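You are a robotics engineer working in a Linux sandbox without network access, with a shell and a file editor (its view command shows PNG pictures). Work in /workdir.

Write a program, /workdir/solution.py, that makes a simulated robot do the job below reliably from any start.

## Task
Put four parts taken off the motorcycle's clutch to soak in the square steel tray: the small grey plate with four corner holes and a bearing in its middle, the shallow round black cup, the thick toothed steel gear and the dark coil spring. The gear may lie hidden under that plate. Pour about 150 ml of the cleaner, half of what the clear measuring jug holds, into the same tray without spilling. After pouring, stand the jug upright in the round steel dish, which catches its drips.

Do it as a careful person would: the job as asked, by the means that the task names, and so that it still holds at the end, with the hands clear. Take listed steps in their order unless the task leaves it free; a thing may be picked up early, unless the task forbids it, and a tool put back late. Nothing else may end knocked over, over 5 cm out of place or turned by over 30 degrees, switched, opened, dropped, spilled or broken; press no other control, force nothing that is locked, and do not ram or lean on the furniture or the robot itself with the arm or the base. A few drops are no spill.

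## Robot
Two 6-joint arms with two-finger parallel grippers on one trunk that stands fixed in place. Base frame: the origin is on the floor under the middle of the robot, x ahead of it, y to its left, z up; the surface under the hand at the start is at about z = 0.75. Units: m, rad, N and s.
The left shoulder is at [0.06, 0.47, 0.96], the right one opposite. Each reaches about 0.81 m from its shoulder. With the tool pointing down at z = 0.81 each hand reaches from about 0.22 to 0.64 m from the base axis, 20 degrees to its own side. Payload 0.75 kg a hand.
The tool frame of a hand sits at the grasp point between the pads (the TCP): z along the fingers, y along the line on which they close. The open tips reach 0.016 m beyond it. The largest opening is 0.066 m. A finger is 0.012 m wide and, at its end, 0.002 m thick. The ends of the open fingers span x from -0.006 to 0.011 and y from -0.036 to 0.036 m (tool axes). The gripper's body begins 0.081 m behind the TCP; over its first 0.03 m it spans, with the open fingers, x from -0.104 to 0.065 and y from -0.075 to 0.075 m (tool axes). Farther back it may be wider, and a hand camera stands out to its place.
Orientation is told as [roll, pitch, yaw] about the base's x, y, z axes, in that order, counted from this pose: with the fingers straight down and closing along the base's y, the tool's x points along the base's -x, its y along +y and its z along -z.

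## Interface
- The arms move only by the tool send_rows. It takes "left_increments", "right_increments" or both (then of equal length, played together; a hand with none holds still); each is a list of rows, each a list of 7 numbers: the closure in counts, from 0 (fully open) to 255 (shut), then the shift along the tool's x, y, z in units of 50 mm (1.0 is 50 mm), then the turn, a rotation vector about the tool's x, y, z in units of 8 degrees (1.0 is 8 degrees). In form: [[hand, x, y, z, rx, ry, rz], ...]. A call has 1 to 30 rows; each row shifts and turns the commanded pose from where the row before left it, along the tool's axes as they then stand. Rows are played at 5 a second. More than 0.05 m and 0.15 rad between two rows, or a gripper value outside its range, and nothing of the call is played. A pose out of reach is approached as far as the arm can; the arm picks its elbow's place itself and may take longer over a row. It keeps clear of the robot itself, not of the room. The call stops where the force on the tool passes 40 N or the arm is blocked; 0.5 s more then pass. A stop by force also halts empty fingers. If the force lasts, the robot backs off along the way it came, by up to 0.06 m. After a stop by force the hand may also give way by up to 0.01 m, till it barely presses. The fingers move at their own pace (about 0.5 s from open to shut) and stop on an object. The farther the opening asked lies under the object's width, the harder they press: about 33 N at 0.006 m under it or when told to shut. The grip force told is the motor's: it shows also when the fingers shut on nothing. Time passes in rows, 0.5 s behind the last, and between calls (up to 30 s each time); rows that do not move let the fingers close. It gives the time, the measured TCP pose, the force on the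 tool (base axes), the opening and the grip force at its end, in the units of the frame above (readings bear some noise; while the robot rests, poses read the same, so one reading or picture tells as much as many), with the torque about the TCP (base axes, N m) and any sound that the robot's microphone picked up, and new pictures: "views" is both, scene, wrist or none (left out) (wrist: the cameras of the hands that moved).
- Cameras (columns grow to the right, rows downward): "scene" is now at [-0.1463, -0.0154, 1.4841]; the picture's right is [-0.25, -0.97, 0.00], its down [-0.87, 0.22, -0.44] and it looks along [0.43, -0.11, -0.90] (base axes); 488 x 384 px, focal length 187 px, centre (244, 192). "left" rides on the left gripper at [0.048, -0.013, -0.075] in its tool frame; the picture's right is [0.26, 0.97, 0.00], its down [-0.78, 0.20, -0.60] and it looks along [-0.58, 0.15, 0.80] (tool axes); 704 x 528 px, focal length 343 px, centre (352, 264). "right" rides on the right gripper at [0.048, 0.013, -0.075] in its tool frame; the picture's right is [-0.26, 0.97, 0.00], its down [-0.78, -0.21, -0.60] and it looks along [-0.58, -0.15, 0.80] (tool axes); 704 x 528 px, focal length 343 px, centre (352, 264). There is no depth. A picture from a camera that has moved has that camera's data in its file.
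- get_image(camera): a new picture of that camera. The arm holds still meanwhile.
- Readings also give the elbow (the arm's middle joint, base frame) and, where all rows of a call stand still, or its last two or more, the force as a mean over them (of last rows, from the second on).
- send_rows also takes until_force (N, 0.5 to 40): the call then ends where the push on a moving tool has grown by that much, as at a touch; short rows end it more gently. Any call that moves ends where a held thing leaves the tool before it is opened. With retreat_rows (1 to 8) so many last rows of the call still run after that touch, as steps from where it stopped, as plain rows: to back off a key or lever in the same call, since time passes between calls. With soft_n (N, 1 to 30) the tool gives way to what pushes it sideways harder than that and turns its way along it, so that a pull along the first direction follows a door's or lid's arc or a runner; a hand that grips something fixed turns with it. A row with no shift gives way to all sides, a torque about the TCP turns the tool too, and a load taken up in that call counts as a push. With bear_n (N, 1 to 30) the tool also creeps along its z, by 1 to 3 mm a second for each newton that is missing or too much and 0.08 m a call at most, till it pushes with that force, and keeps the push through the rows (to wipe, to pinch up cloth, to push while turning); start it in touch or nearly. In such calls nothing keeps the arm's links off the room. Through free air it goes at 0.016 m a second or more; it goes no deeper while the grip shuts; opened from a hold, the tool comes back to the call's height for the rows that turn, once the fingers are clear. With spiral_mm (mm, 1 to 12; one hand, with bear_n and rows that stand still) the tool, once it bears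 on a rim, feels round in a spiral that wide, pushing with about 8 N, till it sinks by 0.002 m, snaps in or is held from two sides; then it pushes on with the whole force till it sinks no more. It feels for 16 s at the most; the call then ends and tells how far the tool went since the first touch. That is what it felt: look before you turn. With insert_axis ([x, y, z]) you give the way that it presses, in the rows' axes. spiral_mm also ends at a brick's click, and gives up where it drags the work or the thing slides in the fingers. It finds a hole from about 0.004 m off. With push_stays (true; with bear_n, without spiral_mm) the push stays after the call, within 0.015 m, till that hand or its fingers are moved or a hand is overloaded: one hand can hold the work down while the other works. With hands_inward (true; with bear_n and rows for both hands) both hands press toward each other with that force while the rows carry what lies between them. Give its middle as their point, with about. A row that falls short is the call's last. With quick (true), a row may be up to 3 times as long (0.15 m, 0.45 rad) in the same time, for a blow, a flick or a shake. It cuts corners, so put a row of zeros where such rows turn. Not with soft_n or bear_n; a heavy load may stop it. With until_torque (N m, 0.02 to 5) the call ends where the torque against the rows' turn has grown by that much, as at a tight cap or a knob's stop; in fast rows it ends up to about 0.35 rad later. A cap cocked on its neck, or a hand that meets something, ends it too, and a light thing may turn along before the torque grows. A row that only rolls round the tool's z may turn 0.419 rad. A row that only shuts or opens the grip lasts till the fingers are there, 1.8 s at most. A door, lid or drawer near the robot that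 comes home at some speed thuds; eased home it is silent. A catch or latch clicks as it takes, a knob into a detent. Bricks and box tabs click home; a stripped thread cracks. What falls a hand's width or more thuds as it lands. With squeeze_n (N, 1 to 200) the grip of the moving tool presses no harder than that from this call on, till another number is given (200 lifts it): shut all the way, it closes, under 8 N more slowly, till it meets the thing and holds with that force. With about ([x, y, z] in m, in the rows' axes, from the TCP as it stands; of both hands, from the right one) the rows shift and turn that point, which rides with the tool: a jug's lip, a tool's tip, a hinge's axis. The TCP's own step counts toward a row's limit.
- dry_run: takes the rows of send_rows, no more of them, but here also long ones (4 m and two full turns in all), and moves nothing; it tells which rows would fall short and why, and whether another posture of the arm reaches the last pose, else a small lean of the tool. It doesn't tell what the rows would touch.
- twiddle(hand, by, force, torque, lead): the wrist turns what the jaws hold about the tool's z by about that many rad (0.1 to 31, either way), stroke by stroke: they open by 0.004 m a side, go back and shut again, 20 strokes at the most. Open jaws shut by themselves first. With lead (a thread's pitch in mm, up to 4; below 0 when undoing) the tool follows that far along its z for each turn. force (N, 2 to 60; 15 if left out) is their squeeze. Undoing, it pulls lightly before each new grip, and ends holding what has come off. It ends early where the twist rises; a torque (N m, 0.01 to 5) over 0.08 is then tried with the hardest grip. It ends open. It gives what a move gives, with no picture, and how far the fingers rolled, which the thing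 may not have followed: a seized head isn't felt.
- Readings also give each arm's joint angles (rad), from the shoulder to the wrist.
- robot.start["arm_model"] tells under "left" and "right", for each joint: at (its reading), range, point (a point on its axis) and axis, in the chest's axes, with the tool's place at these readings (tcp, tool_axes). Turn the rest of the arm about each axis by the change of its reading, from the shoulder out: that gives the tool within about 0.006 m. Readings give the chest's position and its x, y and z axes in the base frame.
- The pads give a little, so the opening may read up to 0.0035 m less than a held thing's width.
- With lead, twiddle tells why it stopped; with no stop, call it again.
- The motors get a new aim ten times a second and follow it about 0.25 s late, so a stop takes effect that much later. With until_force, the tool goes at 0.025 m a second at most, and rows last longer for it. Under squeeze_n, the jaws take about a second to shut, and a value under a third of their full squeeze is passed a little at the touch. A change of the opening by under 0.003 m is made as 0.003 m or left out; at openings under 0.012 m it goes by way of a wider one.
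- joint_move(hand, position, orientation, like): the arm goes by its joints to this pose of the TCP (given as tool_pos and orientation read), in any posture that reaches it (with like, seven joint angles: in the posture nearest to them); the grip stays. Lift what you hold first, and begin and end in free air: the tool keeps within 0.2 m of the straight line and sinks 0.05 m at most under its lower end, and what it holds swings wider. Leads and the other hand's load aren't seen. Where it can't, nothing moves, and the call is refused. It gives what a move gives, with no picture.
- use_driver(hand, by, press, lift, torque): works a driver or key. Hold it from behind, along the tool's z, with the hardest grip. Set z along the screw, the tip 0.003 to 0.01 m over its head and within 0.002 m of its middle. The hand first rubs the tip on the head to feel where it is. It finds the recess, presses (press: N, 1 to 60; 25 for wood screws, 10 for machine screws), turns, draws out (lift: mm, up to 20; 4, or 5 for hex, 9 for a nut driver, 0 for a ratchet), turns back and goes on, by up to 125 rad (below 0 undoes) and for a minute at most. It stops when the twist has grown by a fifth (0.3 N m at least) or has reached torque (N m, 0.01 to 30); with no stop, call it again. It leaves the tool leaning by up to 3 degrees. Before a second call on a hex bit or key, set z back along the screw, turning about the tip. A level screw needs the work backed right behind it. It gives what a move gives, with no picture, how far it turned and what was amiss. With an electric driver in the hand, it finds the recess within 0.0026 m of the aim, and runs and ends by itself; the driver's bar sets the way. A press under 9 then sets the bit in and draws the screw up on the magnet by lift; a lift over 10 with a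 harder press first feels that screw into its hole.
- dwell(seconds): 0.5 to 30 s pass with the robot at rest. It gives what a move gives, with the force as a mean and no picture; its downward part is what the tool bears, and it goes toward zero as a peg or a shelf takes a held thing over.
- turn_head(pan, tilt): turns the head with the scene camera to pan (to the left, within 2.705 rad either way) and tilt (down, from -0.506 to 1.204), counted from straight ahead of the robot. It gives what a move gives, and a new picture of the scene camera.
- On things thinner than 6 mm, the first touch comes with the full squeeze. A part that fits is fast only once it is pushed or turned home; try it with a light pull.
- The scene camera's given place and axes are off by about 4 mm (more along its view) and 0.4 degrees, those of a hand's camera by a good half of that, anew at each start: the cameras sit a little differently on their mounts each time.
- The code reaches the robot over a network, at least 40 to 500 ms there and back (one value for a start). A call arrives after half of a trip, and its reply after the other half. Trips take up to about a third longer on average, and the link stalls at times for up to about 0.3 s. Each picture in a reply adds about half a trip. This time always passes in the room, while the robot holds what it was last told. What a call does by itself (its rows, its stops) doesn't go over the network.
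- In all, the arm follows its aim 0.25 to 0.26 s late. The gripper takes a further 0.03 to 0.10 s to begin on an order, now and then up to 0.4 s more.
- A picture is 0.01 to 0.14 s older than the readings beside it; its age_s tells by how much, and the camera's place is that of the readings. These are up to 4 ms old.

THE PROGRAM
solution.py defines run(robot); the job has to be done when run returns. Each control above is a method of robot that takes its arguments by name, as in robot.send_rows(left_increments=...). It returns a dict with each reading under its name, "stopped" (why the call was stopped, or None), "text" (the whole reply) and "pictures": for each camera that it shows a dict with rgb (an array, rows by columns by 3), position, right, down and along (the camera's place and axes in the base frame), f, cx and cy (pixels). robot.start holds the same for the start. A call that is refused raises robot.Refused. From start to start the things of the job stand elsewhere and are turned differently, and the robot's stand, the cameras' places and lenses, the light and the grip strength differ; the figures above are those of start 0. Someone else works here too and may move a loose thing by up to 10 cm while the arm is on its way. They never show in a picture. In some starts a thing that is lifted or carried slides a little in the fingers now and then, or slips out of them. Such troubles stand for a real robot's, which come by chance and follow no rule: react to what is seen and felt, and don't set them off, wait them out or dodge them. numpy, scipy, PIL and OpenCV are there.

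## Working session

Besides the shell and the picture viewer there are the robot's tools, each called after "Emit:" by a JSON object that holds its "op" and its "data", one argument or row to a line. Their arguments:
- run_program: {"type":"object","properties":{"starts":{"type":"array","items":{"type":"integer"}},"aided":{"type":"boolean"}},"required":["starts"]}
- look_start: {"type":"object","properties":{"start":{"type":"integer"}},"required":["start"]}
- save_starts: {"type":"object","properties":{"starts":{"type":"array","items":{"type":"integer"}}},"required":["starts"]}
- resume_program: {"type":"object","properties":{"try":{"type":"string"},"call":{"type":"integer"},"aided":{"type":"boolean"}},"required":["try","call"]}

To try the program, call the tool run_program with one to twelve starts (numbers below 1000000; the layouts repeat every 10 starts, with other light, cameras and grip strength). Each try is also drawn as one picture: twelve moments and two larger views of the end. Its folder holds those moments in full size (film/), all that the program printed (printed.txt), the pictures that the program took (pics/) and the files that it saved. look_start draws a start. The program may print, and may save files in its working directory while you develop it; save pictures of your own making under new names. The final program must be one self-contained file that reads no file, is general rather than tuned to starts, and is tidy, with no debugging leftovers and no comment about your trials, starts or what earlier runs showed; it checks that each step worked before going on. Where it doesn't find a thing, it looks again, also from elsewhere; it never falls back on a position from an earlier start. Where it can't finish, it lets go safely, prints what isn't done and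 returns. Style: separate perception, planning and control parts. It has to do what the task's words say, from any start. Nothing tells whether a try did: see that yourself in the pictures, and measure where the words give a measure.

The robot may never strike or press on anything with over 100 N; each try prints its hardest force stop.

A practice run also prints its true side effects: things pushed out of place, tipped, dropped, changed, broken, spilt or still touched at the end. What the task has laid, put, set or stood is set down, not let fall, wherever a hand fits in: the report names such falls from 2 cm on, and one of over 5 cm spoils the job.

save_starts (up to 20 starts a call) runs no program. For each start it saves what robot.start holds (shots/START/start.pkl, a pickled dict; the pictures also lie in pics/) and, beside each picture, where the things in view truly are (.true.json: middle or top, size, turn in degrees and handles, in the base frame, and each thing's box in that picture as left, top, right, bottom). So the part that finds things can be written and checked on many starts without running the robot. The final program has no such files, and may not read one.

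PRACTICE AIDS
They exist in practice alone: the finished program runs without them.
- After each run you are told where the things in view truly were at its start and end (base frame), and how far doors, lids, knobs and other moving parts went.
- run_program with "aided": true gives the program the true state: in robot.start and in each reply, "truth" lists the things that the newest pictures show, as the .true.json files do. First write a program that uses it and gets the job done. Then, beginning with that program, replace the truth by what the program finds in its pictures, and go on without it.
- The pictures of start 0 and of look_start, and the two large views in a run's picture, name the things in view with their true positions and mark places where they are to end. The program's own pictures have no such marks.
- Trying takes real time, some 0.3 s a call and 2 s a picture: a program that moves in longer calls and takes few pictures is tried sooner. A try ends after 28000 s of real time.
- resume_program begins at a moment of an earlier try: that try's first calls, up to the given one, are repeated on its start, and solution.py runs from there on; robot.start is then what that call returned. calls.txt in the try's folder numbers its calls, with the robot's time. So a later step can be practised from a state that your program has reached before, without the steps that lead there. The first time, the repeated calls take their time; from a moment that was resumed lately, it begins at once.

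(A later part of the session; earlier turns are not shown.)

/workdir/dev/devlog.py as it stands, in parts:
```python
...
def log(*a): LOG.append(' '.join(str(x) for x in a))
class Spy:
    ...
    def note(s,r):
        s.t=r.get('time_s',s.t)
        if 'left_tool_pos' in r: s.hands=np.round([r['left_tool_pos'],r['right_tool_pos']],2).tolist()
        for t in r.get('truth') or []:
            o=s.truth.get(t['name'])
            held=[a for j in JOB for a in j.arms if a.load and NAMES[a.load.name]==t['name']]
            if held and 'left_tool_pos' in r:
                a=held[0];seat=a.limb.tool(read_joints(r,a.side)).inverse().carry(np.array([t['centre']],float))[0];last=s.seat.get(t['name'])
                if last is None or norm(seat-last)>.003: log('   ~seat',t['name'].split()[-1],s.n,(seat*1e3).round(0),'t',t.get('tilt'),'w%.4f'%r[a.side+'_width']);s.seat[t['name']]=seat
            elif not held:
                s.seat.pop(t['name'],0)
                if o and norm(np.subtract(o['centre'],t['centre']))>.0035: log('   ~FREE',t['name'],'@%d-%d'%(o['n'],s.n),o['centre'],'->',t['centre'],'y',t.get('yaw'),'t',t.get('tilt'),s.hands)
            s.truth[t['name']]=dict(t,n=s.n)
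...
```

```bash
cd /workdir; sed -n '/^> .* pour/,$p' runs/014_start1/log.txt | cut -c1-190 | grep -v unmoved; grep FREE runs/014_start*/log.txt | cut -c10-200
```

```text
> 175 465s pour 
> 175 465s locate tray
   ~FREE new friction plate @173-176 [0.515, -0.445, 0.751] -> [0.515, -0.448, 0.76] y -57.0 t 0 [[0.18, 0.13, 0.92], [0.34, -0.37, 1.1]]
   ~FREE new friction plate @176-177 [0.515, -0.445, 0.751] -> [0.515, -0.448, 0.76] y -57.0 t 0 [[0.18, 0.13, 0.92], [0.34, -0.37, 1.1]]
   ~FREE new friction plate @177-178 [0.515, -0.445, 0.751] -> [0.515, -0.448, 0.76] y -57.0 t 0 [[0.21, 0.32, 0.91], [0.34, -0.37, 1.1]]
   ~FREE new friction plate @178-179 [0.515, -0.445, 0.751] -> [0.515, -0.448, 0.76] y -57.0 t 0 [[0.21, 0.32, 0.91], [0.34, -0.37, 1.1]]
   ~FREE new friction plate @179-180 [0.515, -0.445, 0.751] -> [0.515, -0.448, 0.76] y -57.0 t 0 [[0.22, 0.25, 0.98], [0.34, -0.37, 1.1]]
   ~FREE new friction plate @180-181 [0.515, -0.445, 0.751] -> [0.515, -0.448, 0.76] y -57.0 t 0 [[0.22, 0.25, 0.98], [0.34, -0.37, 1.1]]
   181 sightings tray V46+3 = [0.363  0.1922 0.7501] y77 t0.0 f0.52  
> 181 476s locate dish
   ~FREE new friction plate @181-182 [0.515, -0.445, 0.751] -> [0.515, -0.448, 0.76] y -57.0 t 0 [[0.35, 0.36, 1.11], [0.34, -0.37, 1.1]]
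   ~FREE new friction plate @182-183 [0.515, -0.445, 0.751] -> [0.515, -0.448, 0.76] y -57.0 t 0 [[0.35, 0.37, 1.11], [0.46, -0.32, 0.85]]
   ~FREE new friction plate @183-184 [0.515, -0.445, 0.751] -> [0.515, -0.448, 0.76] y -57.0 t 0 [[0.35, 0.37, 1.11], [0.46, -0.32, 0.85]]
   ~FREE new friction plate @184-185 [0.515, -0.445, 0.751] -> [0.515, -0.448, 0.76] y -57.0 t 0 [[0.35, 0.37, 1.11], [0.38, -0.26, 0.85]]
   ~FREE new friction plate @185-186 [0.515, -0.445, 0.751] -> [0.515, -0.448, 0.76] y -57.0 t 0 [[0.35, 0.37, 1.11], [0.38, -0.26, 0.85]]
   ~FREE new friction plate @186-187 [0.515, -0.445, 0.751] -> [0.515, -0.448, 0.76] y -57.0 t 0 [[0.35, 0.37, 1.11], [0.43, -0.24, 0.93]]
   ~FREE new friction plate @187-188 [0.515, -0.445, 0.751] -> [0.515, -0.448, 0.76] y -57.0 t 0 [[0.35, 0.37, 1.11], [0.43, -0.24, 0.93]]
   188 sightings dish V49+3 = [ 0.5502 -0.1947  0.7505] y0 t0.0 f0.54  
> 188 490s locate jug
   ~FREE new friction plate @188-189 [0.515, -0.445, 0.751] -> [0.515, -0.448, 0.76] y -57.0 t 0 [[0.35, 0.37, 1.11], [0.4, -0.18, 0.86]]
   ~FREE new friction plate @189-190 [0.515, -0.445, 0.751] -> [0.515, -0.448, 0.76] y -57.0 t 0 [[0.35, 0.37, 1.11], [0.4, -0.18, 0.86]]
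   ~FREE clutch flange bolt @175-190 [0.686, 0.12, 0.757] -> [0.667, 0.084, 0.758] y 72.0 t 83 [[0.35, 0.37, 1.11], [0.4, -0.18, 0.86]]
   ~FREE new friction plate @190-191 [0.515, -0.445, 0.751] -> [0.515, -0.448, 0.76] y -57.0 t 0 [[0.35, 0.37, 1.11], [0.31, -0.18, 0.88]]
   ~FREE new friction plate @191-192 [0.515, -0.445, 0.751] -> [0.515, -0.448, 0.76] y -57.0 t 0 [[0.35, 0.37, 1.11], [0.31, -0.18, 0.88]]
   ~FREE new friction plate @192-193 [0.515, -0.445, 0.751] -> [0.515, -0.448, 0.76] y -57.0 t 0 [[0.35, 0.37, 1.11], [0.26, -0.16, 0.93]]
   ~FREE new friction plate @193-194 [0.515, -0.445, 0.751] -> [0.515, -0.448, 0.76] y -57.0 t 0 [[0.35, 0.37, 1.11], [0.26, -0.16, 0.93]]
   ~FREE new friction plate @194-195 [0.515, -0.445, 0.751] -> [0.515, -0.448, 0.76] y -57.0 t 0 [[0.35, 0.37, 1.11], [0.36, -0.15, 1.02]]
   ~FREE new friction plate @195-196 [0.515, -0.445, 0.751] -> [0.515, -0.448, 0.76] y -57.0 t 0 [[0.35, 0.37, 1.11], [0.36, -0.15, 1.02]]
   198 sightings jug V52+5 = [ 0.3905 -0.0312  0.7501] y92 t0.0 f0.41  
   198 jug_contents V52+5 [ 0.3905 -0.0312  0.7501] y92 t0.0 = 312.665  
   ~FREE new friction plate @196-199 [0.515, -0.445, 0.751] -> [0.515, -0.448, 0.76] y -57.0 t 0 [[0.35, 0.37, 1.11], [0.34, -0.37, 1.11]]
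> 199 515s take right Plan(0.97 [ 0.402 -0.127  0.841] h2 l1.27)
   ~FREE new friction plate @199-200 [0.515, -0.445, 0.751] -> [0.515, -0.448, 0.76] y -57.0 t 0 [[0.35, 0.37, 1.11], [0.34, -0.37, 1.11]]
   ~FREE new friction plate @200-201 [0.515, -0.445, 0.751] -> [0.515, -0.448, 0.76] y -57.0 t 0 [[0.35, 0.37, 1.11], [0.34, -0.11, 0.92]]
   ~FREE new friction plate @202-202 [0.515, -0.445, 0.751] -> [0.515, -0.447, 0.757] y -68.0 t 0 [[0.35, 0.37, 1.11], [0.34, -0.11, 0.87]]
> 202 524s watch jug right
   ~FREE new friction plate @202-203 [0.515, -0.448, 0.76] -> [0.515, -0.446, 0.754] y -79.0 t 0 [[0.31, 0.08, 0.88], [0.34, -0.11, 0.87]]
   ~FREE new friction plate @203-203 [0.515, -0.445, 0.751] -> [0.515, -0.447, 0.757] y -68.0 t 0 [[0.31, 0.08, 0.88], [0.34, -0.11, 0.87]]
   ~FREE new friction plate @203-204 [0.515, -0.448, 0.76] -> [0.515, -0.446, 0.754] y -79.0 t 0 [[0.31, 0.08, 0.88], [0.34, -0.11, 0.87]]
   ~FREE new friction plate @204-204 [0.515, -0.445, 0.751] -> [0.515, -0.447, 0.757] y -68.0 t 0 [[0.31, 0.08, 0.88], [0.34, -0.11, 0.87]]
   ~FREE clutch flange bolt @204-204 [0.667, 0.084, 0.758] -> [0.683, 0.095, 0.757] y 64.0 t 85 [[0.31, 0.08, 0.88], [0.34, -0.11, 0.87]]
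   ~FREE new friction plate @204-205 [0.515, -0.448, 0.76] -> [0.515, -0.446, 0.754] y -79.0 t 0 [[0.34, 0.36, 1.11], [0.34, -0.11, 0.87]]
   ~FREE new friction plate @205-205 [0.515, -0.445, 0.751] -> [0.515, -0.447, 0.757] y -68.0 t 0 [[0.34, 0.36, 1.11], [0.34, -0.11, 0.87]]
   ~FREE clutch flange bolt @204-205 [0.683, 0.095, 0.757] -> [0.667, 0.084, 0.758] y 72.0 t 83 [[0.34, 0.36, 1.11], [0.34, -0.11, 0.87]]
   ~FREE clutch flange bolt @205-205 [0.667, 0.084, 0.758] -> [0.683, 0.095, 0.757] y 64.0 t 85 [[0.34, 0.36, 1.11], [0.34, -0.11, 0.87]]
   ~FREE new friction plate @205-206 [0.515, -0.448, 0.76] -> [0.515, -0.445, 0.751] y -90.0 t 0 [[0.34, 0.37, 1.11], [0.38, -0.11, 0.86]]
   ~FREE clutch flange bolt @205-206 [0.683, 0.095, 0.757] -> [0.667, 0.084, 0.758] y 72.0 t 83 [[0.34, 0.37, 1.11], [0.38, -0.11, 0.86]]
   ~FREE clutch flange bolt @206-206 [0.667, 0.084, 0.758] -> [0.683, 0.095, 0.757] y 64.0 t 85 [[0.34, 0.37, 1.11], [0.38, -0.11, 0.86]]
   ~FREE new friction plate @206-207 [0.515, -0.448, 0.76] -> [0.515, -0.445, 0.751] y -90.0 t 0 [[0.34, 0.37, 1.11], [0.38, -0.11, 0.85]]
   ~FREE clutch flange bolt @206-207 [0.683, 0.095, 0.757] -> [0.667, 0.084, 0.758] y 72.0 t 83 [[0.34, 0.37, 1.11], [0.38, -0.11, 0.85]]
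   ~FREE clutch flange bolt @207-207 [0.667, 0.084, 0.758] -> [0.683, 0.095, 0.757] y 64.0 t 85 [[0.34, 0.37, 1.11], [0.38, -0.11, 0.85]]
   ~FREE new friction plate @207-208 [0.515, -0.448, 0.76] -> [0.515, -0.445, 0.751] y -90.0 t 0 [[0.34, 0.37, 1.11], [0.37, -0.11, 0.86]]
   ~FREE clutch flange bolt @207-208 [0.683, 0.095, 0.757] -> [0.667, 0.084, 0.758] y 72.0 t 83 [[0.34, 0.37, 1.11], [0.37, -0.11, 0.86]]
   ~FREE clutch flange bolt @208-208 [0.667, 0.084, 0.758] -> [0.683, 0.095, 0.757] y 64.0 t 85 [[0.34, 0.37, 1.11], [0.37, -0.11, 0.86]]
   ~FREE new friction plate @208-209 [0.515, -0.448, 0.76] -> [0.515, -0.445, 0.751] y -90.0 t 0 [[0.34, 0.37, 1.11], [0.37, -0.11, 0.86]]
   ~FREE clutch flange bolt @208-209 [0.683, 0.095, 0.757] -> [0.667, 0.084, 0.758] y 72.0 t 83 [[0.34, 0.37, 1.11], [0.37, -0.11, 0.86]]
   ~FREE clutch flange bolt @209-209 [0.667, 0.084, 0.758] -> [0.683, 0.095, 0.757] y 64.0 t 85 [[0.34, 0.37, 1.11], [0.37, -0.11, 0.86]]
   ~FREE new friction plate @209-210 [0.515, -0.448, 0.76] -> [0.515, -0.445, 0.751] y -90.0 t 0 [[0.34, 0.37, 1.11], [0.4, -0.11, 0.85]]
   ~FREE clutch flange bolt @209-210 [0.683, 0.095, 0.757] -> [0.667, 0.084, 0.758] y 72.0 t 83 [[0.34, 0.37, 1.11], [0.4, -0.11, 0.85]]
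   ~FREE clutch flange bolt @210-210 [0.667, 0.084, 0.758] -> [0.683, 0.095, 0.757] y 64.0 t 85 [[0.34, 0.37, 1.11], [0.4, -0.11, 0.85]]
   ~FREE clutch flange bolt @210-210 [0.683, 0.095, 0.757] -> [0.686, 0.107, 0.757] y 61.0 t 85 [[0.34, 0.37, 1.11], [0.4, -0.11, 0.85]]
   glide 210 right err [ 0.  -1.4 -0.5] [ 0.3  0.  -0.4] w0.0359
   ~FREE new friction plate @210-211 [0.515, -0.448, 0.76] -> [0.515, -0.445, 0.751] y -90.0 t 0 [[0.34, 0.37, 1.11], [0.4, -0.11, 0.85]]
   ~FREE clutch flange bolt @210-211 [0.686, 0.107, 0.757] -> [0.667, 0.084, 0.758] y 72.0 t 83 [[0.34, 0.37, 1.11], [0.4, -0.11, 0.85]]
   ~FREE clutch flange bolt @211-211 [0.667, 0.084, 0.758] -> [0.683, 0.095, 0.757] y 64.0 t 85 [[0.34, 0.37, 1.11], [0.4, -0.11, 0.85]]
   ~FREE clutch flange bolt @211-211 [0.683, 0.095, 0.757] -> [0.686, 0.107, 0.757] y 61.0 t 85 [[0.34, 0.37, 1.11], [0.4, -0.11, 0.85]]
   shut 211 right w0.0053 F 21.8
> 211 542s lift right 0.815
   ~seat jug 212 [27. 75. -5.] t 6 w0.0050
   ~FREE clutch flange bolt @211-212 [0.686, 0.107, 0.757] -> [0.667, 0.084, 0.758] y 72.0 t 83 [[0.34, 0.37, 1.11], [0.4, -0.11, 0.91]]
   ~FREE clutch flange bolt @212-212 [0.667, 0.084, 0.758] -> [0.683, 0.095, 0.757] y 64.0 t 85 [[0.34, 0.37, 1.11], [0.4, -0.11, 0.91]]
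   ~FREE clutch flange bolt @212-212 [0.683, 0.095, 0.757] -> [0.686, 0.107, 0.757] y 61.0 t 85 [[0.34, 0.37, 1.11], [0.4, -0.11, 0.91]]
   glide 212 right err [ -1.   -2.6 -10. ] [-2.2  1.   0.4] w0.0050
   ~seat jug 213 [64. 51. -4.] t 34 w0.0223
   ~FREE new friction plate @212-213 [0.515, -0.445, 0.751] -> [0.515, -0.448, 0.76] y -57.0 t 0 [[0.34, 0.37, 1.11], [0.4, -0.11, 0.92]]
   ~FREE clutch flange bolt @212-213 [0.686, 0.107, 0.757] -> [0.667, 0.084, 0.758] y 72.0 t 83 [[0.34, 0.37, 1.11], [0.4, -0.11, 0.92]]
   ~FREE clutch flange bolt @213-213 [0.667, 0.084, 0.758] -> [0.683, 0.095, 0.757] y 64.0 t 85 [[0.34, 0.37, 1.11], [0.4, -0.11, 0.92]]
   ~FREE clutch flange bolt @213-213 [0.683, 0.095, 0.757] -> [0.686, 0.107, 0.757] y 61.0 t 85 [[0.34, 0.37, 1.11], [0.4, -0.11, 0.92]]
> 213 547s gauge right
   ~seat jug 214 [34. 75. -5.] t 8 w0.0053
   ~FREE new friction plate @213-214 [0.515, -0.445, 0.751] -> [0.515, -0.448, 0.76] y -57.0 t 0 [[0.31, 0.08, 0.95], [0.4, -0.11, 0.92]]
   ~FREE clutch flange bolt @213-214 [0.686, 0.107, 0.757] -> [0.667, 0.084, 0.758] y 72.0 t 83 [[0.31, 0.08, 0.95], [0.4, -0.11, 0.92]]
   ~FREE clutch flange bolt @214-214 [0.667, 0.084, 0.758] -> [0.683, 0.095, 0.757] y 64.0 t 85 [[0.31, 0.08, 0.95], [0.4, -0.11, 0.92]]
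   ~FREE clutch flange bolt @214-214 [0.683, 0.095, 0.757] -> [0.686, 0.107, 0.757] y 61.0 t 85 [[0.31, 0.08, 0.95], [0.4, -0.11, 0.92]]
   ~FREE new friction plate @214-215 [0.515, -0.445, 0.751] -> [0.515, -0.448, 0.76] y -57.0 t 0 [[0.31, 0.08, 0.95], [0.4, -0.11, 0.92]]
   ~FREE clutch flange bolt @214-215 [0.686, 0.107, 0.757] -> [0.667, 0.084, 0.758] y 72.0 t 83 [[0.31, 0.08, 0.95], [0.4, -0.11, 0.92]]
   ~FREE clutch flange bolt @215-215 [0.667, 0.084, 0.758] -> [0.683, 0.095, 0.757] y 64.0 t 85 [[0.31, 0.08, 0.95], [0.4, -0.11, 0.92]]
   ~FREE clutch flange bolt @215-215 [0.683, 0.095, 0.757] -> [0.686, 0.107, 0.757] y 61.0 t 85 [[0.31, 0.08, 0.95], [0.4, -0.11, 0.92]]
   ~FREE new friction plate @215-216 [0.515, -0.445, 0.751] -> [0.515, -0.448, 0.76] y -57.0 t 0 [[0.36, 0.11, 0.97], [0.4, -0.11, 0.92]]
   ~FREE clutch flange bolt @215-216 [0.686, 0.107, 0.757] -> [0.667, 0.084, 0.758] y 72.0 t 83 [[0.36, 0.11, 0.97], [0.4, -0.11, 0.92]]
   ~FREE clutch flange bolt @216-216 [0.667, 0.084, 0.758] -> [0.683, 0.095, 0.757] y 64.0 t 85 [[0.36, 0.11, 0.97], [0.4, -0.11, 0.92]]
   ~FREE new friction plate @216-217 [0.515, -0.445, 0.751] -> [0.515, -0.448, 0.76] y -57.0 t 0 [[0.36, 0.11, 0.97], [0.4, -0.11, 0.92]]
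   ~FREE clutch flange bolt @216-217 [0.683, 0.095, 0.757] -> [0.667, 0.084, 0.758] y 72.0 t 83 [[0.36, 0.11, 0.97], [0.4, -0.11, 0.92]]
   ~FREE clutch flange bolt @217-217 [0.667, 0.084, 0.758] -> [0.683, 0.095, 0.757] y 64.0 t 85 [[0.36, 0.11, 0.97], [0.4, -0.11, 0.92]]
   ~FREE clutch flange bolt @217-218 [0.683, 0.095, 0.757] -> [0.667, 0.084, 0.758] y 72.0 t 83 [[0.34, 0.13, 0.91], [0.4, -0.11, 0.92]]
   ~FREE new friction plate @217-218 [0.515, -0.445, 0.751] -> [0.515, -0.448, 0.76] y -57.0 t 0 [[0.34, 0.13, 0.91], [0.4, -0.11, 0.92]]
   ~FREE new friction plate @218-219 [0.515, -0.445, 0.751] -> [0.515, -0.448, 0.76] y -57.0 t 0 [[0.34, 0.13, 0.91], [0.4, -0.11, 0.92]]
   219 refit_jug V58+3 [ 0.3883 -0.0334  0.8133] y92 t0.8 = [ 0.3778 -0.0389  0.8048] y94 t6.0 f0.25  
   219 jug_contents V58+3 [ 0.3778 -0.0389  0.8048] y94 t6.0 = 297.701  
   ~FREE new friction plate @219-220 [0.515, -0.445, 0.751] -> [0.515, -0.448, 0.76] y -57.0 t 0 [[0.35, 0.37, 1.11], [0.4, -0.11, 0.92]]
   ~FREE clutch flange bolt @220-220 [0.667, 0.084, 0.758] -> [0.683, 0.095, 0.757] y 64.0 t 85 [[0.35, 0.37, 1.11], [0.4, -0.11, 0.92]]
   ~FREE clutch flange bolt @220-220 [0.683, 0.095, 0.757] -> [0.686, 0.107, 0.757] y 61.0 t 85 [[0.35, 0.37, 1.11], [0.4, -0.11, 0.92]]
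> 220 561s carry right Plan(0.99 [0.438 0.015 0.917] h19 l1.35)
   ~FREE clutch flange bolt @220-221 [0.686, 0.107, 0.757] -> [0.667, 0.084, 0.758] y 72.0 t 83 [[0.35, 0.37, 1.11], [0.43, 0.03, 0.92]]
   ~FREE clutch flange bolt @221-221 [0.667, 0.084, 0.758] -> [0.683, 0.095, 0.757] y 64.0 t 85 [[0.35, 0.37, 1.11], [0.43, 0.03, 0.92]]
   ~FREE clutch flange bolt @221-221 [0.683, 0.095, 0.757] -> [0.686, 0.107, 0.757] y 61.0 t 85 [[0.35, 0.37, 1.11], [0.43, 0.03, 0.92]]
   ~FREE clutch flange bolt @221-221 [0.686, 0.107, 0.757] -> [0.686, 0.12, 0.757] y 58.0 t 85 [[0.35, 0.37, 1.11], [0.43, 0.03, 0.92]]
> 221 564s gauge right
   ~FREE clutch flange bolt @221-222 [0.686, 0.12, 0.757] -> [0.667, 0.084, 0.758] y 72.0 t 83 [[0.3, 0.2, 0.95], [0.43, 0.03, 0.92]]
   ~FREE clutch flange bolt @222-222 [0.667, 0.084, 0.758] -> [0.683, 0.095, 0.757] y 64.0 t 85 [[0.3, 0.2, 0.95], [0.43, 0.03, 0.92]]
   ~FREE clutch flange bolt @222-222 [0.683, 0.095, 0.757] -> [0.686, 0.107, 0.757] y 61.0 t 85 [[0.3, 0.2, 0.95], [0.43, 0.03, 0.92]]
   ~FREE clutch flange bolt @222-222 [0.686, 0.107, 0.757] -> [0.686, 0.12, 0.757] y 58.0 t 85 [[0.3, 0.2, 0.95], [0.43, 0.03, 0.92]]
   ~FREE clutch flange bolt @222-223 [0.686, 0.12, 0.757] -> [0.667, 0.084, 0.758] y 72.0 t 83 [[0.3, 0.2, 0.95], [0.43, 0.03, 0.92]]
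   ~FREE clutch flange bolt @223-223 [0.667, 0.084, 0.758] -> [0.683, 0.095, 0.757] y 64.0 t 85 [[0.3, 0.2, 0.95], [0.43, 0.03, 0.92]]
   ~FREE clutch flange bolt @223-223 [0.683, 0.095, 0.757] -> [0.686, 0.107, 0.757] y 61.0 t 85 [[0.3, 0.2, 0.95], [0.43, 0.03, 0.92]]
   ~FREE clutch flange bolt @223-223 [0.686, 0.107, 0.757] -> [0.686, 0.12, 0.757] y 58.0 t 85 [[0.3, 0.2, 0.95], [0.43, 0.03, 0.92]]
   ~FREE clutch flange bolt @223-224 [0.686, 0.12, 0.757] -> [0.667, 0.084, 0.758] y 72.0 t 83 [[0.37, 0.24, 0.95], [0.43, 0.03, 0.92]]
   ~FREE clutch flange bolt @224-224 [0.667, 0.084, 0.758] -> [0.683, 0.095, 0.757] y 64.0 t 85 [[0.37, 0.24, 0.95], [0.43, 0.03, 0.92]]
   ~FREE clutch flange bolt @224-224 [0.683, 0.095, 0.757] -> [0.686, 0.107, 0.757] y 61.0 t 85 [[0.37, 0.24, 0.95], [0.43, 0.03, 0.92]]
   ~FREE clutch flange bolt @224-224 [0.686, 0.107, 0.757] -> [0.686, 0.12, 0.757] y 58.0 t 85 [[0.37, 0.24, 0.95], [0.43, 0.03, 0.92]]
   ~FREE clutch flange bolt @224-225 [0.686, 0.12, 0.757] -> [0.667, 0.084, 0.758] y 72.0 t 83 [[0.37, 0.24, 0.95], [0.43, 0.03, 0.92]]
   ~FREE clutch flange bolt @225-225 [0.667, 0.084, 0.758] -> [0.683, 0.095, 0.757] y 64.0 t 85 [[0.37, 0.24, 0.95], [0.43, 0.03, 0.92]]
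   ~FREE clutch flange bolt @225-225 [0.683, 0.095, 0.757] -> [0.686, 0.107, 0.757] y 61.0 t 85 [[0.37, 0.24, 0.95], [0.43, 0.03, 0.92]]
< truncated lines 125-3552 >
...t 85 [[0.34, 0.37, 1.11], [0.44, -0.13, 0.92]]
start5/log.txt:   ~FREE clutch flange bolt @327-327 [0.617, 0.034, 0.757] -> [0.633, 0.045, 0.757] y 64.0 t 85 [[0.34, 0.37, 1.11], [0.44, -0.13, 0.92]]
start5/log.txt:   ~FREE clutch flange bolt @327-327 [0.633, 0.045, 0.757] -> [0.636, 0.057, 0.757] y 61.0 t 85 [[0.34, 0.37, 1.11], [0.44, -0.13, 0.92]]
start5/log.txt:   ~FREE clutch flange bolt @327-327 [0.636, 0.057, 0.757] -> [0.636, 0.071, 0.758] y 57.0 t 85 [[0.34, 0.37, 1.11], [0.44, -0.13, 0.92]]
start5/log.txt:   ~FREE new friction plate @328-329 [0.465, -0.495, 0.751] -> [0.465, -0.498, 0.76] y -57.0 t 0 [[0.44, -0.09, 0.93], [0.43, -0.33, 0.91]]
start5/log.txt:   ~FREE clutch flange bolt @327-329 [0.636, 0.071, 0.758] -> [0.617, 0.034, 0.757] y 75.0 t 85 [[0.44, -0.09, 0.93], [0.43, -0.33, 0.91]]
start5/log.txt:   ~FREE clutch flange bolt @329-329 [0.617, 0.034, 0.757] -> [0.633, 0.045, 0.757] y 64.0 t 85 [[0.44, -0.09, 0.93], [0.43, -0.33, 0.91]]
start5/log.txt:   ~FREE new friction plate @329-330 [0.465, -0.495, 0.751] -> [0.465, -0.498, 0.76] y -57.0 t 0 [[0.44, -0.09, 0.93], [0.43, -0.33, 0.91]]
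start5/log.txt:   ~FREE clutch flange bolt @329-330 [0.633, 0.045, 0.757] -> [0.636, 0.071, 0.758] y 57.0 t 85 [[0.44, -0.09, 0.93], [0.43, -0.33, 0.91]]
start5/log.txt:   ~FREE new friction plate @330-331 [0.465, -0.495, 0.751] -> [0.465, -0.498, 0.76] y -57.0 t 0 [[0.41, -0.09, 1.02], [0.43, -0.34, 0.91]]
start5/log.txt:   ~FREE new friction plate @331-332 [0.465, -0.495, 0.751] -> [0.465, -0.498, 0.76] y -57.0 t 0 [[0.41, -0.09, 1.02], [0.43, -0.34, 0.91]]
start5/log.txt:   ~FREE new friction plate @332-333 [0.465, -0.495, 0.751] -> [0.465, -0.498, 0.76] y -57.0 t 0 [[0.5, -0.04, 0.92], [0.43, -0.34, 0.92]]
start5/log.txt:   ~FREE new friction plate @333-334 [0.465, -0.495, 0.751] -> [0.465, -0.498, 0.76] y -57.0 t 0 [[0.5, -0.04, 0.92], [0.43, -0.34, 0.92]]
start5/log.txt:   ~FREE new friction plate @334-335 [0.465, -0.495, 0.751] -> [0.465, -0.498, 0.76] y -57.0 t 0 [[0.45, -0.08, 0.91], [0.43, -0.34, 0.92]]
start5/log.txt:   ~FREE new friction plate @335-336 [0.465, -0.495, 0.751] -> [0.465, -0.498, 0.76] y -57.0 t 0 [[0.45, -0.08, 0.91], [0.43, -0.34, 0.92]]
start5/log.txt:   ~FREE new friction plate @336-337 [0.465, -0.495, 0.751] -> [0.465, -0.498, 0.76] y -57.0 t 0 [[0.56, -0.05, 0.94], [0.43, -0.34, 0.92]]
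start5/log.txt:   ~FREE new friction plate @337-338 [0.465, -0.495, 0.751] -> [0.465, -0.498, 0.76] y -57.0 t 0 [[0.56, -0.05, 0.94], [0.43, -0.34, 0.92]]
start5/log.txt:   ~FREE new friction plate @338-339 [0.465, -0.495, 0.751] -> [0.465, -0.498, 0.76] y -57.0 t 0 [[0.35, 0.37, 1.11], [0.43, -0.34, 0.92]]
start5/log.txt:   ~FREE new friction plate @339-340 [0.465, -0.495, 0.751] -> [0.465, -0.498, 0.76] y -57.0 t 0 [[0.48, -0.13, 0.92], [0.43, -0.34, 0.92]]
start5/log.txt:   ~FREE new friction plate @340-341 [0.465, -0.495, 0.751] -> [0.465, -0.498, 0.76] y -57.0 t 0 [[0.48, -0.13, 0.92], [0.43, -0.34, 0.92]]
start5/log.txt:   ~FREE new friction plate @341-342 [0.465, -0.495, 0.751] -> [0.465, -0.498, 0.76] y -57.0 t 0 [[0.37, -0.08, 0.88], [0.43, -0.34, 0.92]]
start5/log.txt:   ~FREE new friction plate @342-343 [0.465, -0.495, 0.751] -> [0.465, -0.498, 0.76] y -57.0 t 0 [[0.37, -0.08, 0.88], [0.43, -0.34, 0.92]]
start5/log.txt:   ~FREE new friction plate @343-344 [0.465, -0.495, 0.751] -> [0.465, -0.498, 0.76] y -57.0 t 0 [[0.39, -0.12, 0.97], [0.43, -0.34, 0.92]]
start5/log.txt:   ~FREE new friction plate @344-345 [0.465, -0.495, 0.751] -> [0.465, -0.498, 0.76] y -57.0 t 0 [[0.39, -0.12, 0.97], [0.43, -0.34, 0.92]]
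start5/log.txt:   ~FREE new friction plate @345-345 [0.465, -0.497, 0.757] -> [0.465, -0.495, 0.751] y -90.0 t 0 [[0.39, -0.12, 0.97], [0.43, -0.34, 0.92]]
start5/log.txt:   ~FREE new friction plate @345-346 [0.465, -0.495, 0.751] -> [0.465, -0.498, 0.76] y -57.0 t 0 [[0.34, 0.36, 1.11], [0.43, -0.34, 0.92]]
start5/log.txt:   ~FREE new friction plate @346-346 [0.465, -0.497, 0.757] -> [0.465, -0.495, 0.751] y -90.0 t 0 [[0.34, 0.36, 1.11], [0.43, -0.34, 0.92]]
start5/log.txt:   ~FREE new friction plate @346-347 [0.465, -0.495, 0.751] -> [0.465, -0.498, 0.76] y -57.0 t 0 [[0.34, 0.36, 1.11], [0.43, -0.33, 0.92]]
start5/log.txt:   ~FREE new friction plate @347-347 [0.465, -0.497, 0.757] -> [0.465, -0.495, 0.751] y -90.0 t 0 [[0.34, 0.36, 1.11], [0.43, -0.33, 0.92]]
start5/log.txt:   ~FREE new friction plate @347-348 [0.465, -0.495, 0.751] -> [0.465, -0.498, 0.76] y -57.0 t 0 [[0.45, -0.09, 0.93], [0.43, -0.33, 0.92]]
start5/log.txt:   ~FREE new friction plate @348-348 [0.465, -0.497, 0.757] -> [0.465, -0.495, 0.751] y -90.0 t 0 [[0.45, -0.09, 0.93], [0.43, -0.33, 0.92]]
start5/log.txt:   ~FREE new friction plate @348-349 [0.465, -0.495, 0.751] -> [0.465, -0.498, 0.76] y -57.0 t 0 [[0.45, -0.09, 0.93], [0.43, -0.33, 0.92]]
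start5/log.txt:   ~FREE new friction plate @349-350 [0.465, -0.495, 0.751] -> [0.465, -0.498, 0.76] y -57.0 t 0 [[0.41, -0.09, 1.02], [0.43, -0.33, 0.92]]
start5/log.txt:   ~FREE new friction plate @350-351 [0.465, -0.495, 0.751] -> [0.465, -0.498, 0.76] y -57.0 t 0 [[0.41, -0.09, 1.02], [0.43, -0.33, 0.92]]
start5/log.txt:   ~FREE new friction plate @351-352 [0.465, -0.495, 0.751] -> [0.465, -0.498, 0.76] y -57.0 t 0 [[0.52, -0.03, 0.98], [0.43, -0.32, 0.92]]
start5/log.txt:   ~FREE new friction plate @352-353 [0.465, -0.495, 0.751] -> [0.465, -0.498, 0.76] y -57.0 t 0 [[0.52, -0.03, 0.98], [0.43, -0.32, 0.92]]
start5/log.txt:   ~FREE new friction plate @353-354 [0.465, -0.495, 0.751] -> [0.465, -0.498, 0.76] y -57.0 t 0 [[0.39, -0.11, 0.9], [0.43, -0.32, 0.92]]
start5/log.txt:   ~FREE new friction plate @354-355 [0.465, -0.495, 0.751] -> [0.465, -0.498, 0.76] y -57.0 t 0 [[0.39, -0.11, 0.9], [0.43, -0.32, 0.92]]
start5/log.txt:   ~FREE new friction plate @355-356 [0.465, -0.495, 0.751] -> [0.465, -0.498, 0.76] y -57.0 t 0 [[0.48, -0.1, 0.95], [0.43, -0.32, 0.92]]
start5/log.txt:   ~FREE new friction plate @356-357 [0.465, -0.495, 0.751] -> [0.465, -0.498, 0.76] y -57.0 t 0 [[0.48, -0.1, 0.95], [0.43, -0.32, 0.92]]
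start5/log.txt:   ~FREE clutch flange bolt @356-357 [0.636, 0.071, 0.758] -> [0.617, 0.034, 0.757] y 75.0 t 85 [[0.48, -0.1, 0.95], [0.43, -0.32, 0.92]]
start5/log.txt:   ~FREE clutch flange bolt @357-357 [0.617, 0.034, 0.757] -> [0.633, 0.045, 0.757] y 64.0 t 85 [[0.48, -0.1, 0.95], [0.43, -0.32, 0.92]]
start5/log.txt:   ~FREE clutch flange bolt @357-357 [0.633, 0.045, 0.757] -> [0.636, 0.057, 0.757] y 61.0 t 85 [[0.48, -0.1, 0.95], [0.43, -0.32, 0.92]]
start5/log.txt:   ~FREE clutch flange bolt @357-358 [0.636, 0.057, 0.757] -> [0.617, 0.034, 0.757] y 75.0 t 85 [[0.35, 0.37, 1.11], [0.43, -0.32, 0.92]]
start5/log.txt:   ~FREE clutch flange bolt @359-359 [0.617, 0.034, 0.757] -> [0.633, 0.045, 0.757] y 64.0 t 85 [[0.48, -0.12, 0.91], [0.43, -0.32, 0.92]]
start5/log.txt:   ~FREE clutch flange bolt @359-359 [0.633, 0.045, 0.757] -> [0.636, 0.057, 0.757] y 61.0 t 85 [[0.48, -0.12, 0.91], [0.43, -0.32, 0.92]]
start5/log.txt:   ~FREE clutch flange bolt @359-360 [0.636, 0.057, 0.757] -> [0.636, 0.071, 0.758] y 57.0 t 85 [[0.48, -0.12, 0.91], [0.43, -0.32, 0.92]]
start5/log.txt:   ~FREE new friction plate @360-361 [0.465, -0.495, 0.751] -> [0.465, -0.498, 0.76] y -57.0 t 0 [[0.37, -0.08, 0.88], [0.43, -0.32, 0.92]]
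start5/log.txt:   ~FREE new friction plate @361-362 [0.465, -0.495, 0.751] -> [0.465, -0.498, 0.76] y -57.0 t 0 [[0.37, -0.08, 0.88], [0.43, -0.32, 0.92]]
start5/log.txt:   ~FREE new friction plate @362-363 [0.465, -0.495, 0.751] -> [0.465, -0.498, 0.76] y -57.0 t 0 [[0.37, -0.11, 1.06], [0.43, -0.32, 0.92]]
start5/log.txt:   ~FREE new friction plate @363-364 [0.465, -0.495, 0.751] -> [0.465, -0.498, 0.76] y -57.0 t 0 [[0.37, -0.11, 1.06], [0.43, -0.32, 0.92]]
start5/log.txt:   ~FREE new friction plate @368-369 [0.465, -0.495, 0.751] -> [0.465, -0.498, 0.76] y -57.0 t 0 [[0.41, -0.09, 1.02], [0.44, -0.33, 0.91]]
start5/log.txt:   ~FREE new friction plate @369-370 [0.465, -0.495, 0.751] -> [0.465, -0.498, 0.76] y -57.0 t 0 [[0.41, -0.09, 1.02], [0.44, -0.33, 0.91]]
start5/log.txt:   ~FREE new friction plate @370-371 [0.465, -0.495, 0.751] -> [0.465, -0.498, 0.76] y -57.0 t 0 [[0.52, -0.03, 0.98], [0.44, -0.33, 0.91]]
start5/log.txt:   ~FREE new friction plate @371-372 [0.465, -0.495, 0.751] -> [0.465, -0.498, 0.76] y -57.0 t 0 [[0.52, -0.03, 0.98], [0.44, -0.33, 0.91]]
start5/log.txt:   ~FREE new friction plate @372-373 [0.465, -0.495, 0.751] -> [0.465, -0.498, 0.76] y -57.0 t 0 [[0.39, -0.11, 0.89], [0.44, -0.33, 0.91]]
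start5/log.txt:   ~FREE new friction plate @373-374 [0.465, -0.495, 0.751] -> [0.465, -0.498, 0.76] y -57.0 t 0 [[0.39, -0.11, 0.89], [0.44, -0.33, 0.91]]
start5/log.txt:   ~FREE new friction plate @374-374 [0.465, -0.497, 0.757] -> [0.465, -0.495, 0.751] y -90.0 t 0 [[0.39, -0.11, 0.89], [0.44, -0.33, 0.91]]
start5/log.txt:   ~FREE new friction plate @374-375 [0.465, -0.495, 0.751] -> [0.465, -0.498, 0.76] y -57.0 t 0 [[0.35, 0.37, 1.11], [0.44, -0.33, 0.91]]
start5/log.txt:   ~FREE new friction plate @375-375 [0.465, -0.497, 0.757] -> [0.465, -0.495, 0.751] y -90.0 t 0 [[0.35, 0.37, 1.11], [0.44, -0.33, 0.91]]
start5/log.txt:   ~FREE new friction plate @375-376 [0.465, -0.495, 0.751] -> [0.465, -0.498, 0.76] y -57.0 t 0 [[0.35, 0.37, 1.11], [0.44, -0.33, 0.9]]
start5/log.txt:   ~FREE new friction plate @376-376 [0.465, -0.497, 0.757] -> [0.465, -0.495, 0.751] y -90.0 t 0 [[0.35, 0.37, 1.11], [0.44, -0.33, 0.9]]
start5/log.txt:   ~FREE new friction plate @376-377 [0.465, -0.495, 0.751] -> [0.465, -0.498, 0.76] y -57.0 t 0 [[0.35, 0.37, 1.11], [0.44, -0.33, 0.87]]
start5/log.txt:   ~FREE new friction plate @377-377 [0.465, -0.497, 0.757] -> [0.465, -0.495, 0.751] y -90.0 t 0 [[0.35, 0.37, 1.11], [0.44, -0.33, 0.87]]
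start5/log.txt:   ~FREE new friction plate @377-378 [0.465, -0.495, 0.751] -> [0.465, -0.498, 0.76] y -57.0 t 0 [[0.35, 0.37, 1.11], [0.44, -0.33, 0.87]]
start5/log.txt:   ~FREE new friction plate @378-378 [0.465, -0.497, 0.757] -> [0.465, -0.495, 0.751] y -90.0 t 0 [[0.35, 0.37, 1.11], [0.44, -0.33, 0.87]]
start5/log.txt:   ~FREE new friction plate @378-379 [0.465, -0.495, 0.751] -> [0.465, -0.498, 0.76] y -57.0 t 0 [[0.35, 0.37, 1.11], [0.44, -0.33, 0.87]]
start5/log.txt:   ~FREE new friction plate @379-379 [0.465, -0.497, 0.757] -> [0.465, -0.495, 0.751] y -90.0 t 0 [[0.35, 0.37, 1.11], [0.44, -0.33, 0.87]]
start5/log.txt:   ~FREE new friction plate @379-380 [0.465, -0.495, 0.751] -> [0.465, -0.498, 0.76] y -57.0 t 0 [[0.35, 0.37, 1.11], [0.44, -0.33, 0.85]]
start5/log.txt:   ~FREE new friction plate @380-380 [0.465, -0.497, 0.757] -> [0.465, -0.495, 0.751] y -90.0 t 0 [[0.35, 0.37, 1.11], [0.44, -0.33, 0.85]]
start5/log.txt:   ~FREE measuring jug @380-381 [0.48, -0.263, 0.829] -> [0.481, -0.257, 0.826] y -133.0 t 0 [[0.35, 0.37, 1.11], [0.44, -0.33, 0.85]]
start5/log.txt:   ~FREE new friction plate @380-381 [0.465, -0.495, 0.751] -> [0.465, -0.498, 0.76] y -57.0 t 0 [[0.35, 0.37, 1.11], [0.44, -0.33, 0.85]]
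start5/log.txt:   ~FREE new friction plate @381-381 [0.465, -0.497, 0.757] -> [0.465, -0.495, 0.751] y -90.0 t 0 [[0.35, 0.37, 1.11], [0.44, -0.33, 0.85]]
start5/log.txt:   ~FREE new friction plate @381-382 [0.465, -0.495, 0.751] -> [0.465, -0.498, 0.76] y -57.0 t 0 [[0.35, 0.37, 1.11], [0.4, -0.3, 0.92]]
start5/log.txt:   ~FREE new friction plate @382-382 [0.465, -0.497, 0.757] -> [0.465, -0.495, 0.751] y -90.0 t 0 [[0.35, 0.37, 1.11], [0.4, -0.3, 0.92]]
start5/log.txt:   ~FREE new friction plate @382-383 [0.465, -0.495, 0.751] -> [0.465, -0.498, 0.76] y -57.0 t 0 [[0.35, 0.37, 1.11], [0.4, -0.3, 0.92]]
start5/log.txt:   ~FREE new friction plate @383-383 [0.465, -0.497, 0.757] -> [0.465, -0.495, 0.751] y -90.0 t 0 [[0.35, 0.37, 1.11], [0.4, -0.3, 0.92]]
start5/log.txt:   ~FREE new friction plate @383-384 [0.465, -0.495, 0.751] -> [0.465, -0.498, 0.76] y -57.0 t 0 [[0.35, 0.37, 1.11], [0.38, -0.19, 0.89]]
start5/log.txt:   ~FREE new friction plate @384-384 [0.465, -0.497, 0.757] -> [0.465, -0.495, 0.751] y -90.0 t 0 [[0.35, 0.37, 1.11], [0.38, -0.19, 0.89]]
start5/log.txt:   ~FREE new friction plate @384-385 [0.465, -0.495, 0.751] -> [0.465, -0.498, 0.76] y -57.0 t 0 [[0.35, 0.37, 1.11], [0.38, -0.19, 0.89]]
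start5/log.txt:   ~FREE new friction plate @386-386 [0.465, -0.497, 0.757] -> [0.465, -0.495, 0.751] y -90.0 t 0 [[0.35, 0.37, 1.11], [0.4, -0.13, 0.88]]
start5/log.txt:   ~FREE new friction plate @386-386 [0.465, -0.495, 0.751] -> [0.465, -0.498, 0.76] y -57.0 t 0 [[0.35, 0.37, 1.11], [0.4, -0.13, 0.88]]
start5/log.txt:   ~FREE new friction plate @386-387 [0.465, -0.498, 0.76] -> [0.465, -0.496, 0.754] y -79.0 t 0 [[0.35, 0.37, 1.11], [0.4, -0.13, 0.88]]
start5/log.txt:   ~FREE new friction plate @387-387 [0.465, -0.497, 0.757] -> [0.465, -0.495, 0.751] y -90.0 t 0 [[0.35, 0.37, 1.11], [0.4, -0.13, 0.88]]
start5/log.txt:   ~FREE new friction plate @387-387 [0.465, -0.495, 0.751] -> [0.465, -0.498, 0.76] y -57.0 t 0 [[0.35, 0.37, 1.11], [0.4, -0.13, 0.88]]
start5/log.txt:   ~FREE steel clutch plate @320-388 [0.756, 0.114, 0.771] -> [0.751, 0.11, 0.76] y -39.0 t 0 [[0.35, 0.37, 1.11], [0.44, -0.12, 0.95]]
start5/log.txt:   ~FREE new friction plate @388-389 [0.465, -0.496, 0.754] -> [0.465, -0.498, 0.76] y -57.0 t 0 [[0.35, 0.37, 1.11], [0.44, -0.12, 0.95]]
start5/log.txt:   ~FREE new friction plate @389-390 [0.465, -0.496, 0.754] -> [0.465, -0.498, 0.76] y -57.0 t 0 [[0.35, 0.37, 1.11], [0.53, -0.33, 1.02]]
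start5/log.txt:   ~FREE new friction plate @390-391 [0.465, -0.495, 0.751] -> [0.465, -0.498, 0.76] y -57.0 t 0 [[0.35, 0.37, 1.11], [0.53, -0.33, 1.02]]
start5/log.txt:   ~FREE new friction plate @391-391 [0.465, -0.497, 0.757] -> [0.465, -0.495, 0.751] y -90.0 t 0 [[0.35, 0.37, 1.11], [0.53, -0.33, 1.02]]
start5/log.txt:   ~FREE new friction plate @391-392 [0.465, -0.495, 0.751] -> [0.465, -0.498, 0.76] y -57.0 t 0 [[0.35, 0.37, 1.11], [0.58, -0.3, 1.04]]
start5/log.txt:   ~FREE new friction plate @392-392 [0.465, -0.497, 0.757] -> [0.465, -0.495, 0.751] y -90.0 t 0 [[0.35, 0.37, 1.11], [0.58, -0.3, 1.04]]
start5/log.txt:   ~FREE clutch flange bolt @384-392 [0.636, 0.071, 0.758] -> [0.617, 0.034, 0.757] y 75.0 t 85 [[0.35, 0.37, 1.11], [0.58, -0.3, 1.04]]
start5/log.txt:   ~FREE clutch flange bolt @392-392 [0.617, 0.034, 0.757] -> [0.633, 0.045, 0.757] y 64.0 t 85 [[0.35, 0.37, 1.11], [0.58, -0.3, 1.04]]
start5/log.txt:   ~FREE new friction plate @392-393 [0.465, -0.495, 0.751] -> [0.465, -0.498, 0.76] y -57.0 t 0 [[0.35, 0.37, 1.11], [0.58, -0.3, 1.04]]
start5/log.txt:   ~FREE clutch flange bolt @392-393 [0.633, 0.045, 0.757] -> [0.617, 0.034, 0.757] y 75.0 t 85 [[0.35, 0.37, 1.11], [0.58, -0.3, 1.04]]
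start5/log.txt:   ~FREE new friction plate @393-394 [0.465, -0.495, 0.751] -> [0.465, -0.498, 0.76] y -57.0 t 0 [[0.35, 0.37, 1.11], [0.46, -0.31, 1.08]]
start5/log.txt:   ~FREE new friction plate @394-395 [0.465, -0.495, 0.751] -> [0.465, -0.498, 0.76] y -57.0 t 0 [[0.35, 0.37, 1.11], [0.35, -0.37, 1.11]]
```

View /workdir/runs/014_start1/film.png

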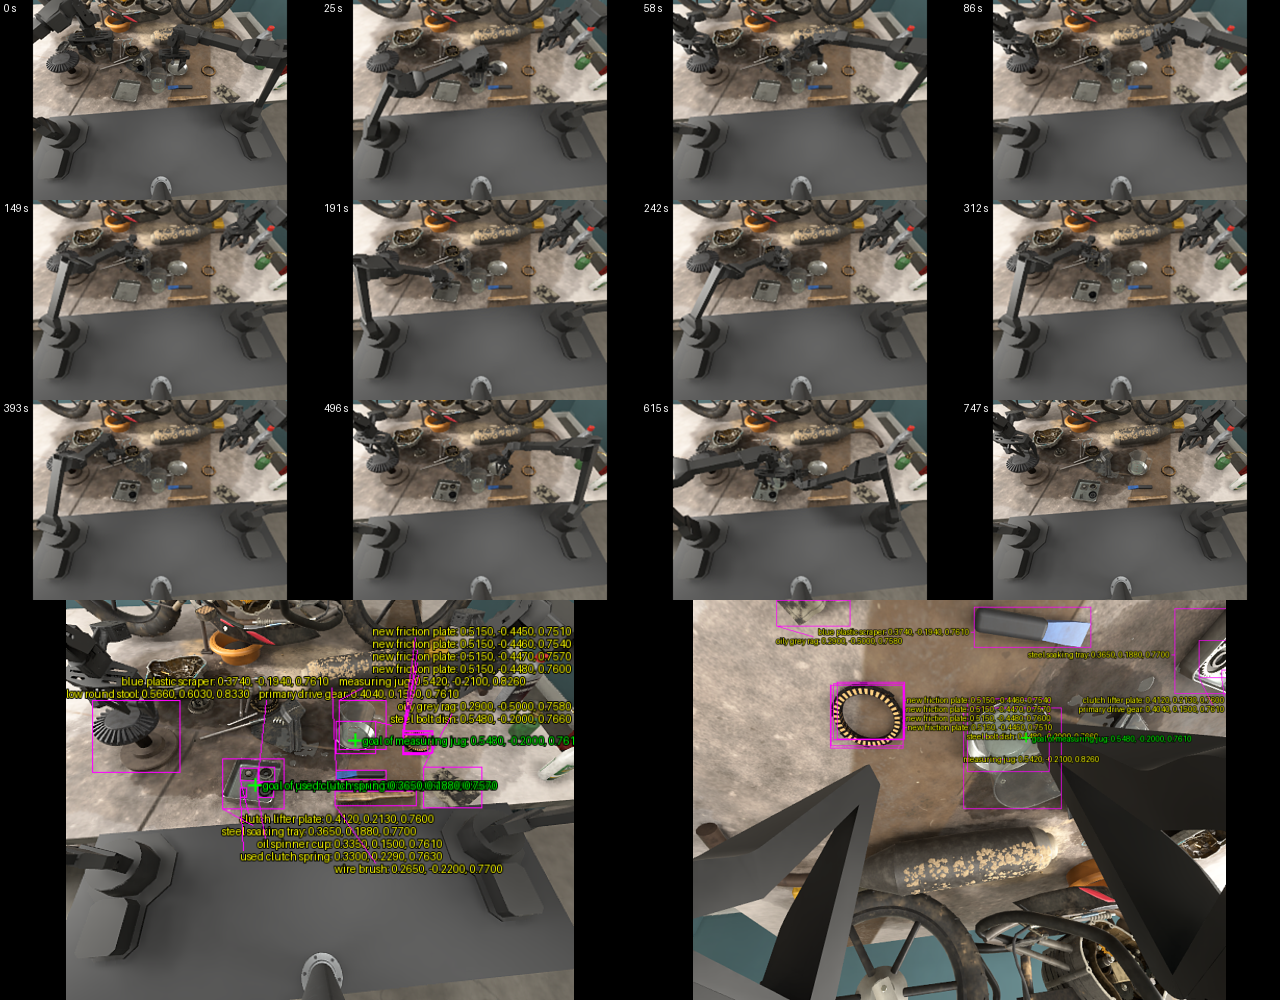

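```bash
cd /workdir; sed -i "s/if o and norm(np.subtract(o\['centre'\],t\['centre'\]))>.0035: log/if o and t['name'] in NAMES.values() and norm(np.subtract(o['centre'],t['centre']))>.0035: log/" dev/devlog.py
for f in runs/014*/log.txt; do sed -i -E '/FREE (new friction|clutch flange|steel clutch|small|black|short|steel socket|socket|oily|wire|blue|low)/d' $f; done
cat > dev/lg <<'E'
#!/bin/bash
# lg RUN 'from-regex' 'keep-regex' maxlines
sed -n "/$2/,\$p" /workdir/runs/$1/log.txt | grep -E "$3" | cut -c1-150 | head -${4:-30}
E
chmod +x dev/lg; dev/lg 014_start1 'shut 211' 'seat|tipped|contents|FREE|STOP|SOUND|tip ' 30; sed -n 211,215p runs/014_start1/calls.txt | cut -c1-200; echo; grep -h -E 'shut|seat|FREE' runs/014_start1/log.txt | head -16 | cut -c1-150
```

```text
   ~seat jug 212 [27. 75. -5.] t 6 w0.0050
   ~seat jug 213 [64. 51. -4.] t 34 w0.0223
   ~seat jug 214 [34. 75. -5.] t 8 w0.0053
   219 jug_contents V58+3 [ 0.3778 -0.0389  0.8048] y94 t6.0 = 297.701  
   227 jug_contents V61+3 [0.3944 0.1013 0.81  ] y106 t2.4 = 302.681  
> 230 582s tip right 1.131 0.909
   ~seat jug 231 [37. 77. -4.] t 51 w0.0053
   tipped [0.4142 0.0154 0.8672] y105 t64.4 true 64 [0.399, 0.066, 0.914] [0.803, 1.026]
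   ~seat jug 234 [ 34.  76. -11.] t 31 w0.0042
   241 jug_contents V65+3 [0.3768 0.0958 0.8208] y110 t3.9 = 215.240  
> 244 628s tip right 1.193 0.985
   ~seat jug 246 [ 37.  78. -11.] t 57 w0.0042
   tipped [0.4272 0.0191 0.8672] y109 t68.0 true 68 [0.406, 0.075, 0.91] [0.8, 1.02]
   ~seat jug 250 [ 33.  76. -11.] t 1 w0.0040
   256 jug_contents V69+3 [0.4003 0.1049 0.826 ] y110 t1.4 = 144.465  
   ~seat jug 258 [ 32.  74. -15.] t 3 w0.0036
   264 jug_contents V72+3 [ 0.5468 -0.1916  0.822 ] y68 t2.6 = 137.859  
211 542.1 s send_rows
212 545.2 s send_rows
213 546.6 s send_rows
214 550.1 s send_rows
215 550.6 s get_image

   ~FREE worn friction plate @37-37 [0.789, 0.159, 0.757] -> [0.805, 0.159, 0.764] y -5.0 t 0 [[0.58, 0.13, 0.86], [0.34, -0.37, 1.11]]
   ~FREE worn friction plate @37-38 [0.805, 0.159, 0.764] -> [0.789, 0.159, 0.757] y -56.0 t 0 [[0.58, 0.13, 0.86], [0.34, -0.37, 1.11]]
   shut 56 left w0.0309 F 21.9
   ~seat plate 57 [ 6. -7. 19.] t 0 w0.0309
   ~seat plate 59 [ 9. -5. 17.] t 2 w0.0304
   shut 89 left w0.0544 F 22.2
   ~seat cup 90 [ 2. -8. 11.] t 0 w0.0544
   ~seat cup 91 [-1. -2. 13.] t 1 w0.0544
   ~seat cup 92 [ 1.  3. 11.] t 2 w0.0544
   ~FREE oil spinner cup @97-98 [0.335, 0.15, 0.766] -> [0.335, 0.15, 0.761] y 158.0 t 0 [[0.33, 0.15, 0.77], [0.35, -0.37, 1.1]]
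   shut 121 left w0.0575 F 22.2
   ~seat gear 122 [ 3. -7. 16.] t 1 w0.0573
   ~seat gear 125 [ 3. -4. 15.] t 11 w0.0573
   ~FREE primary drive gear @131-132 [0.404, 0.149, 0.767] -> [0.404, 0.15, 0.761] y -90.0 t 0 [[0.4, 0.15, 0.78], [0.34, -0.37, 1.1]]
   shut 157 left w0.0170 F 22.2
   ~seat spring 158 [ 5.  8. 10.] t 90 w0.0170
```

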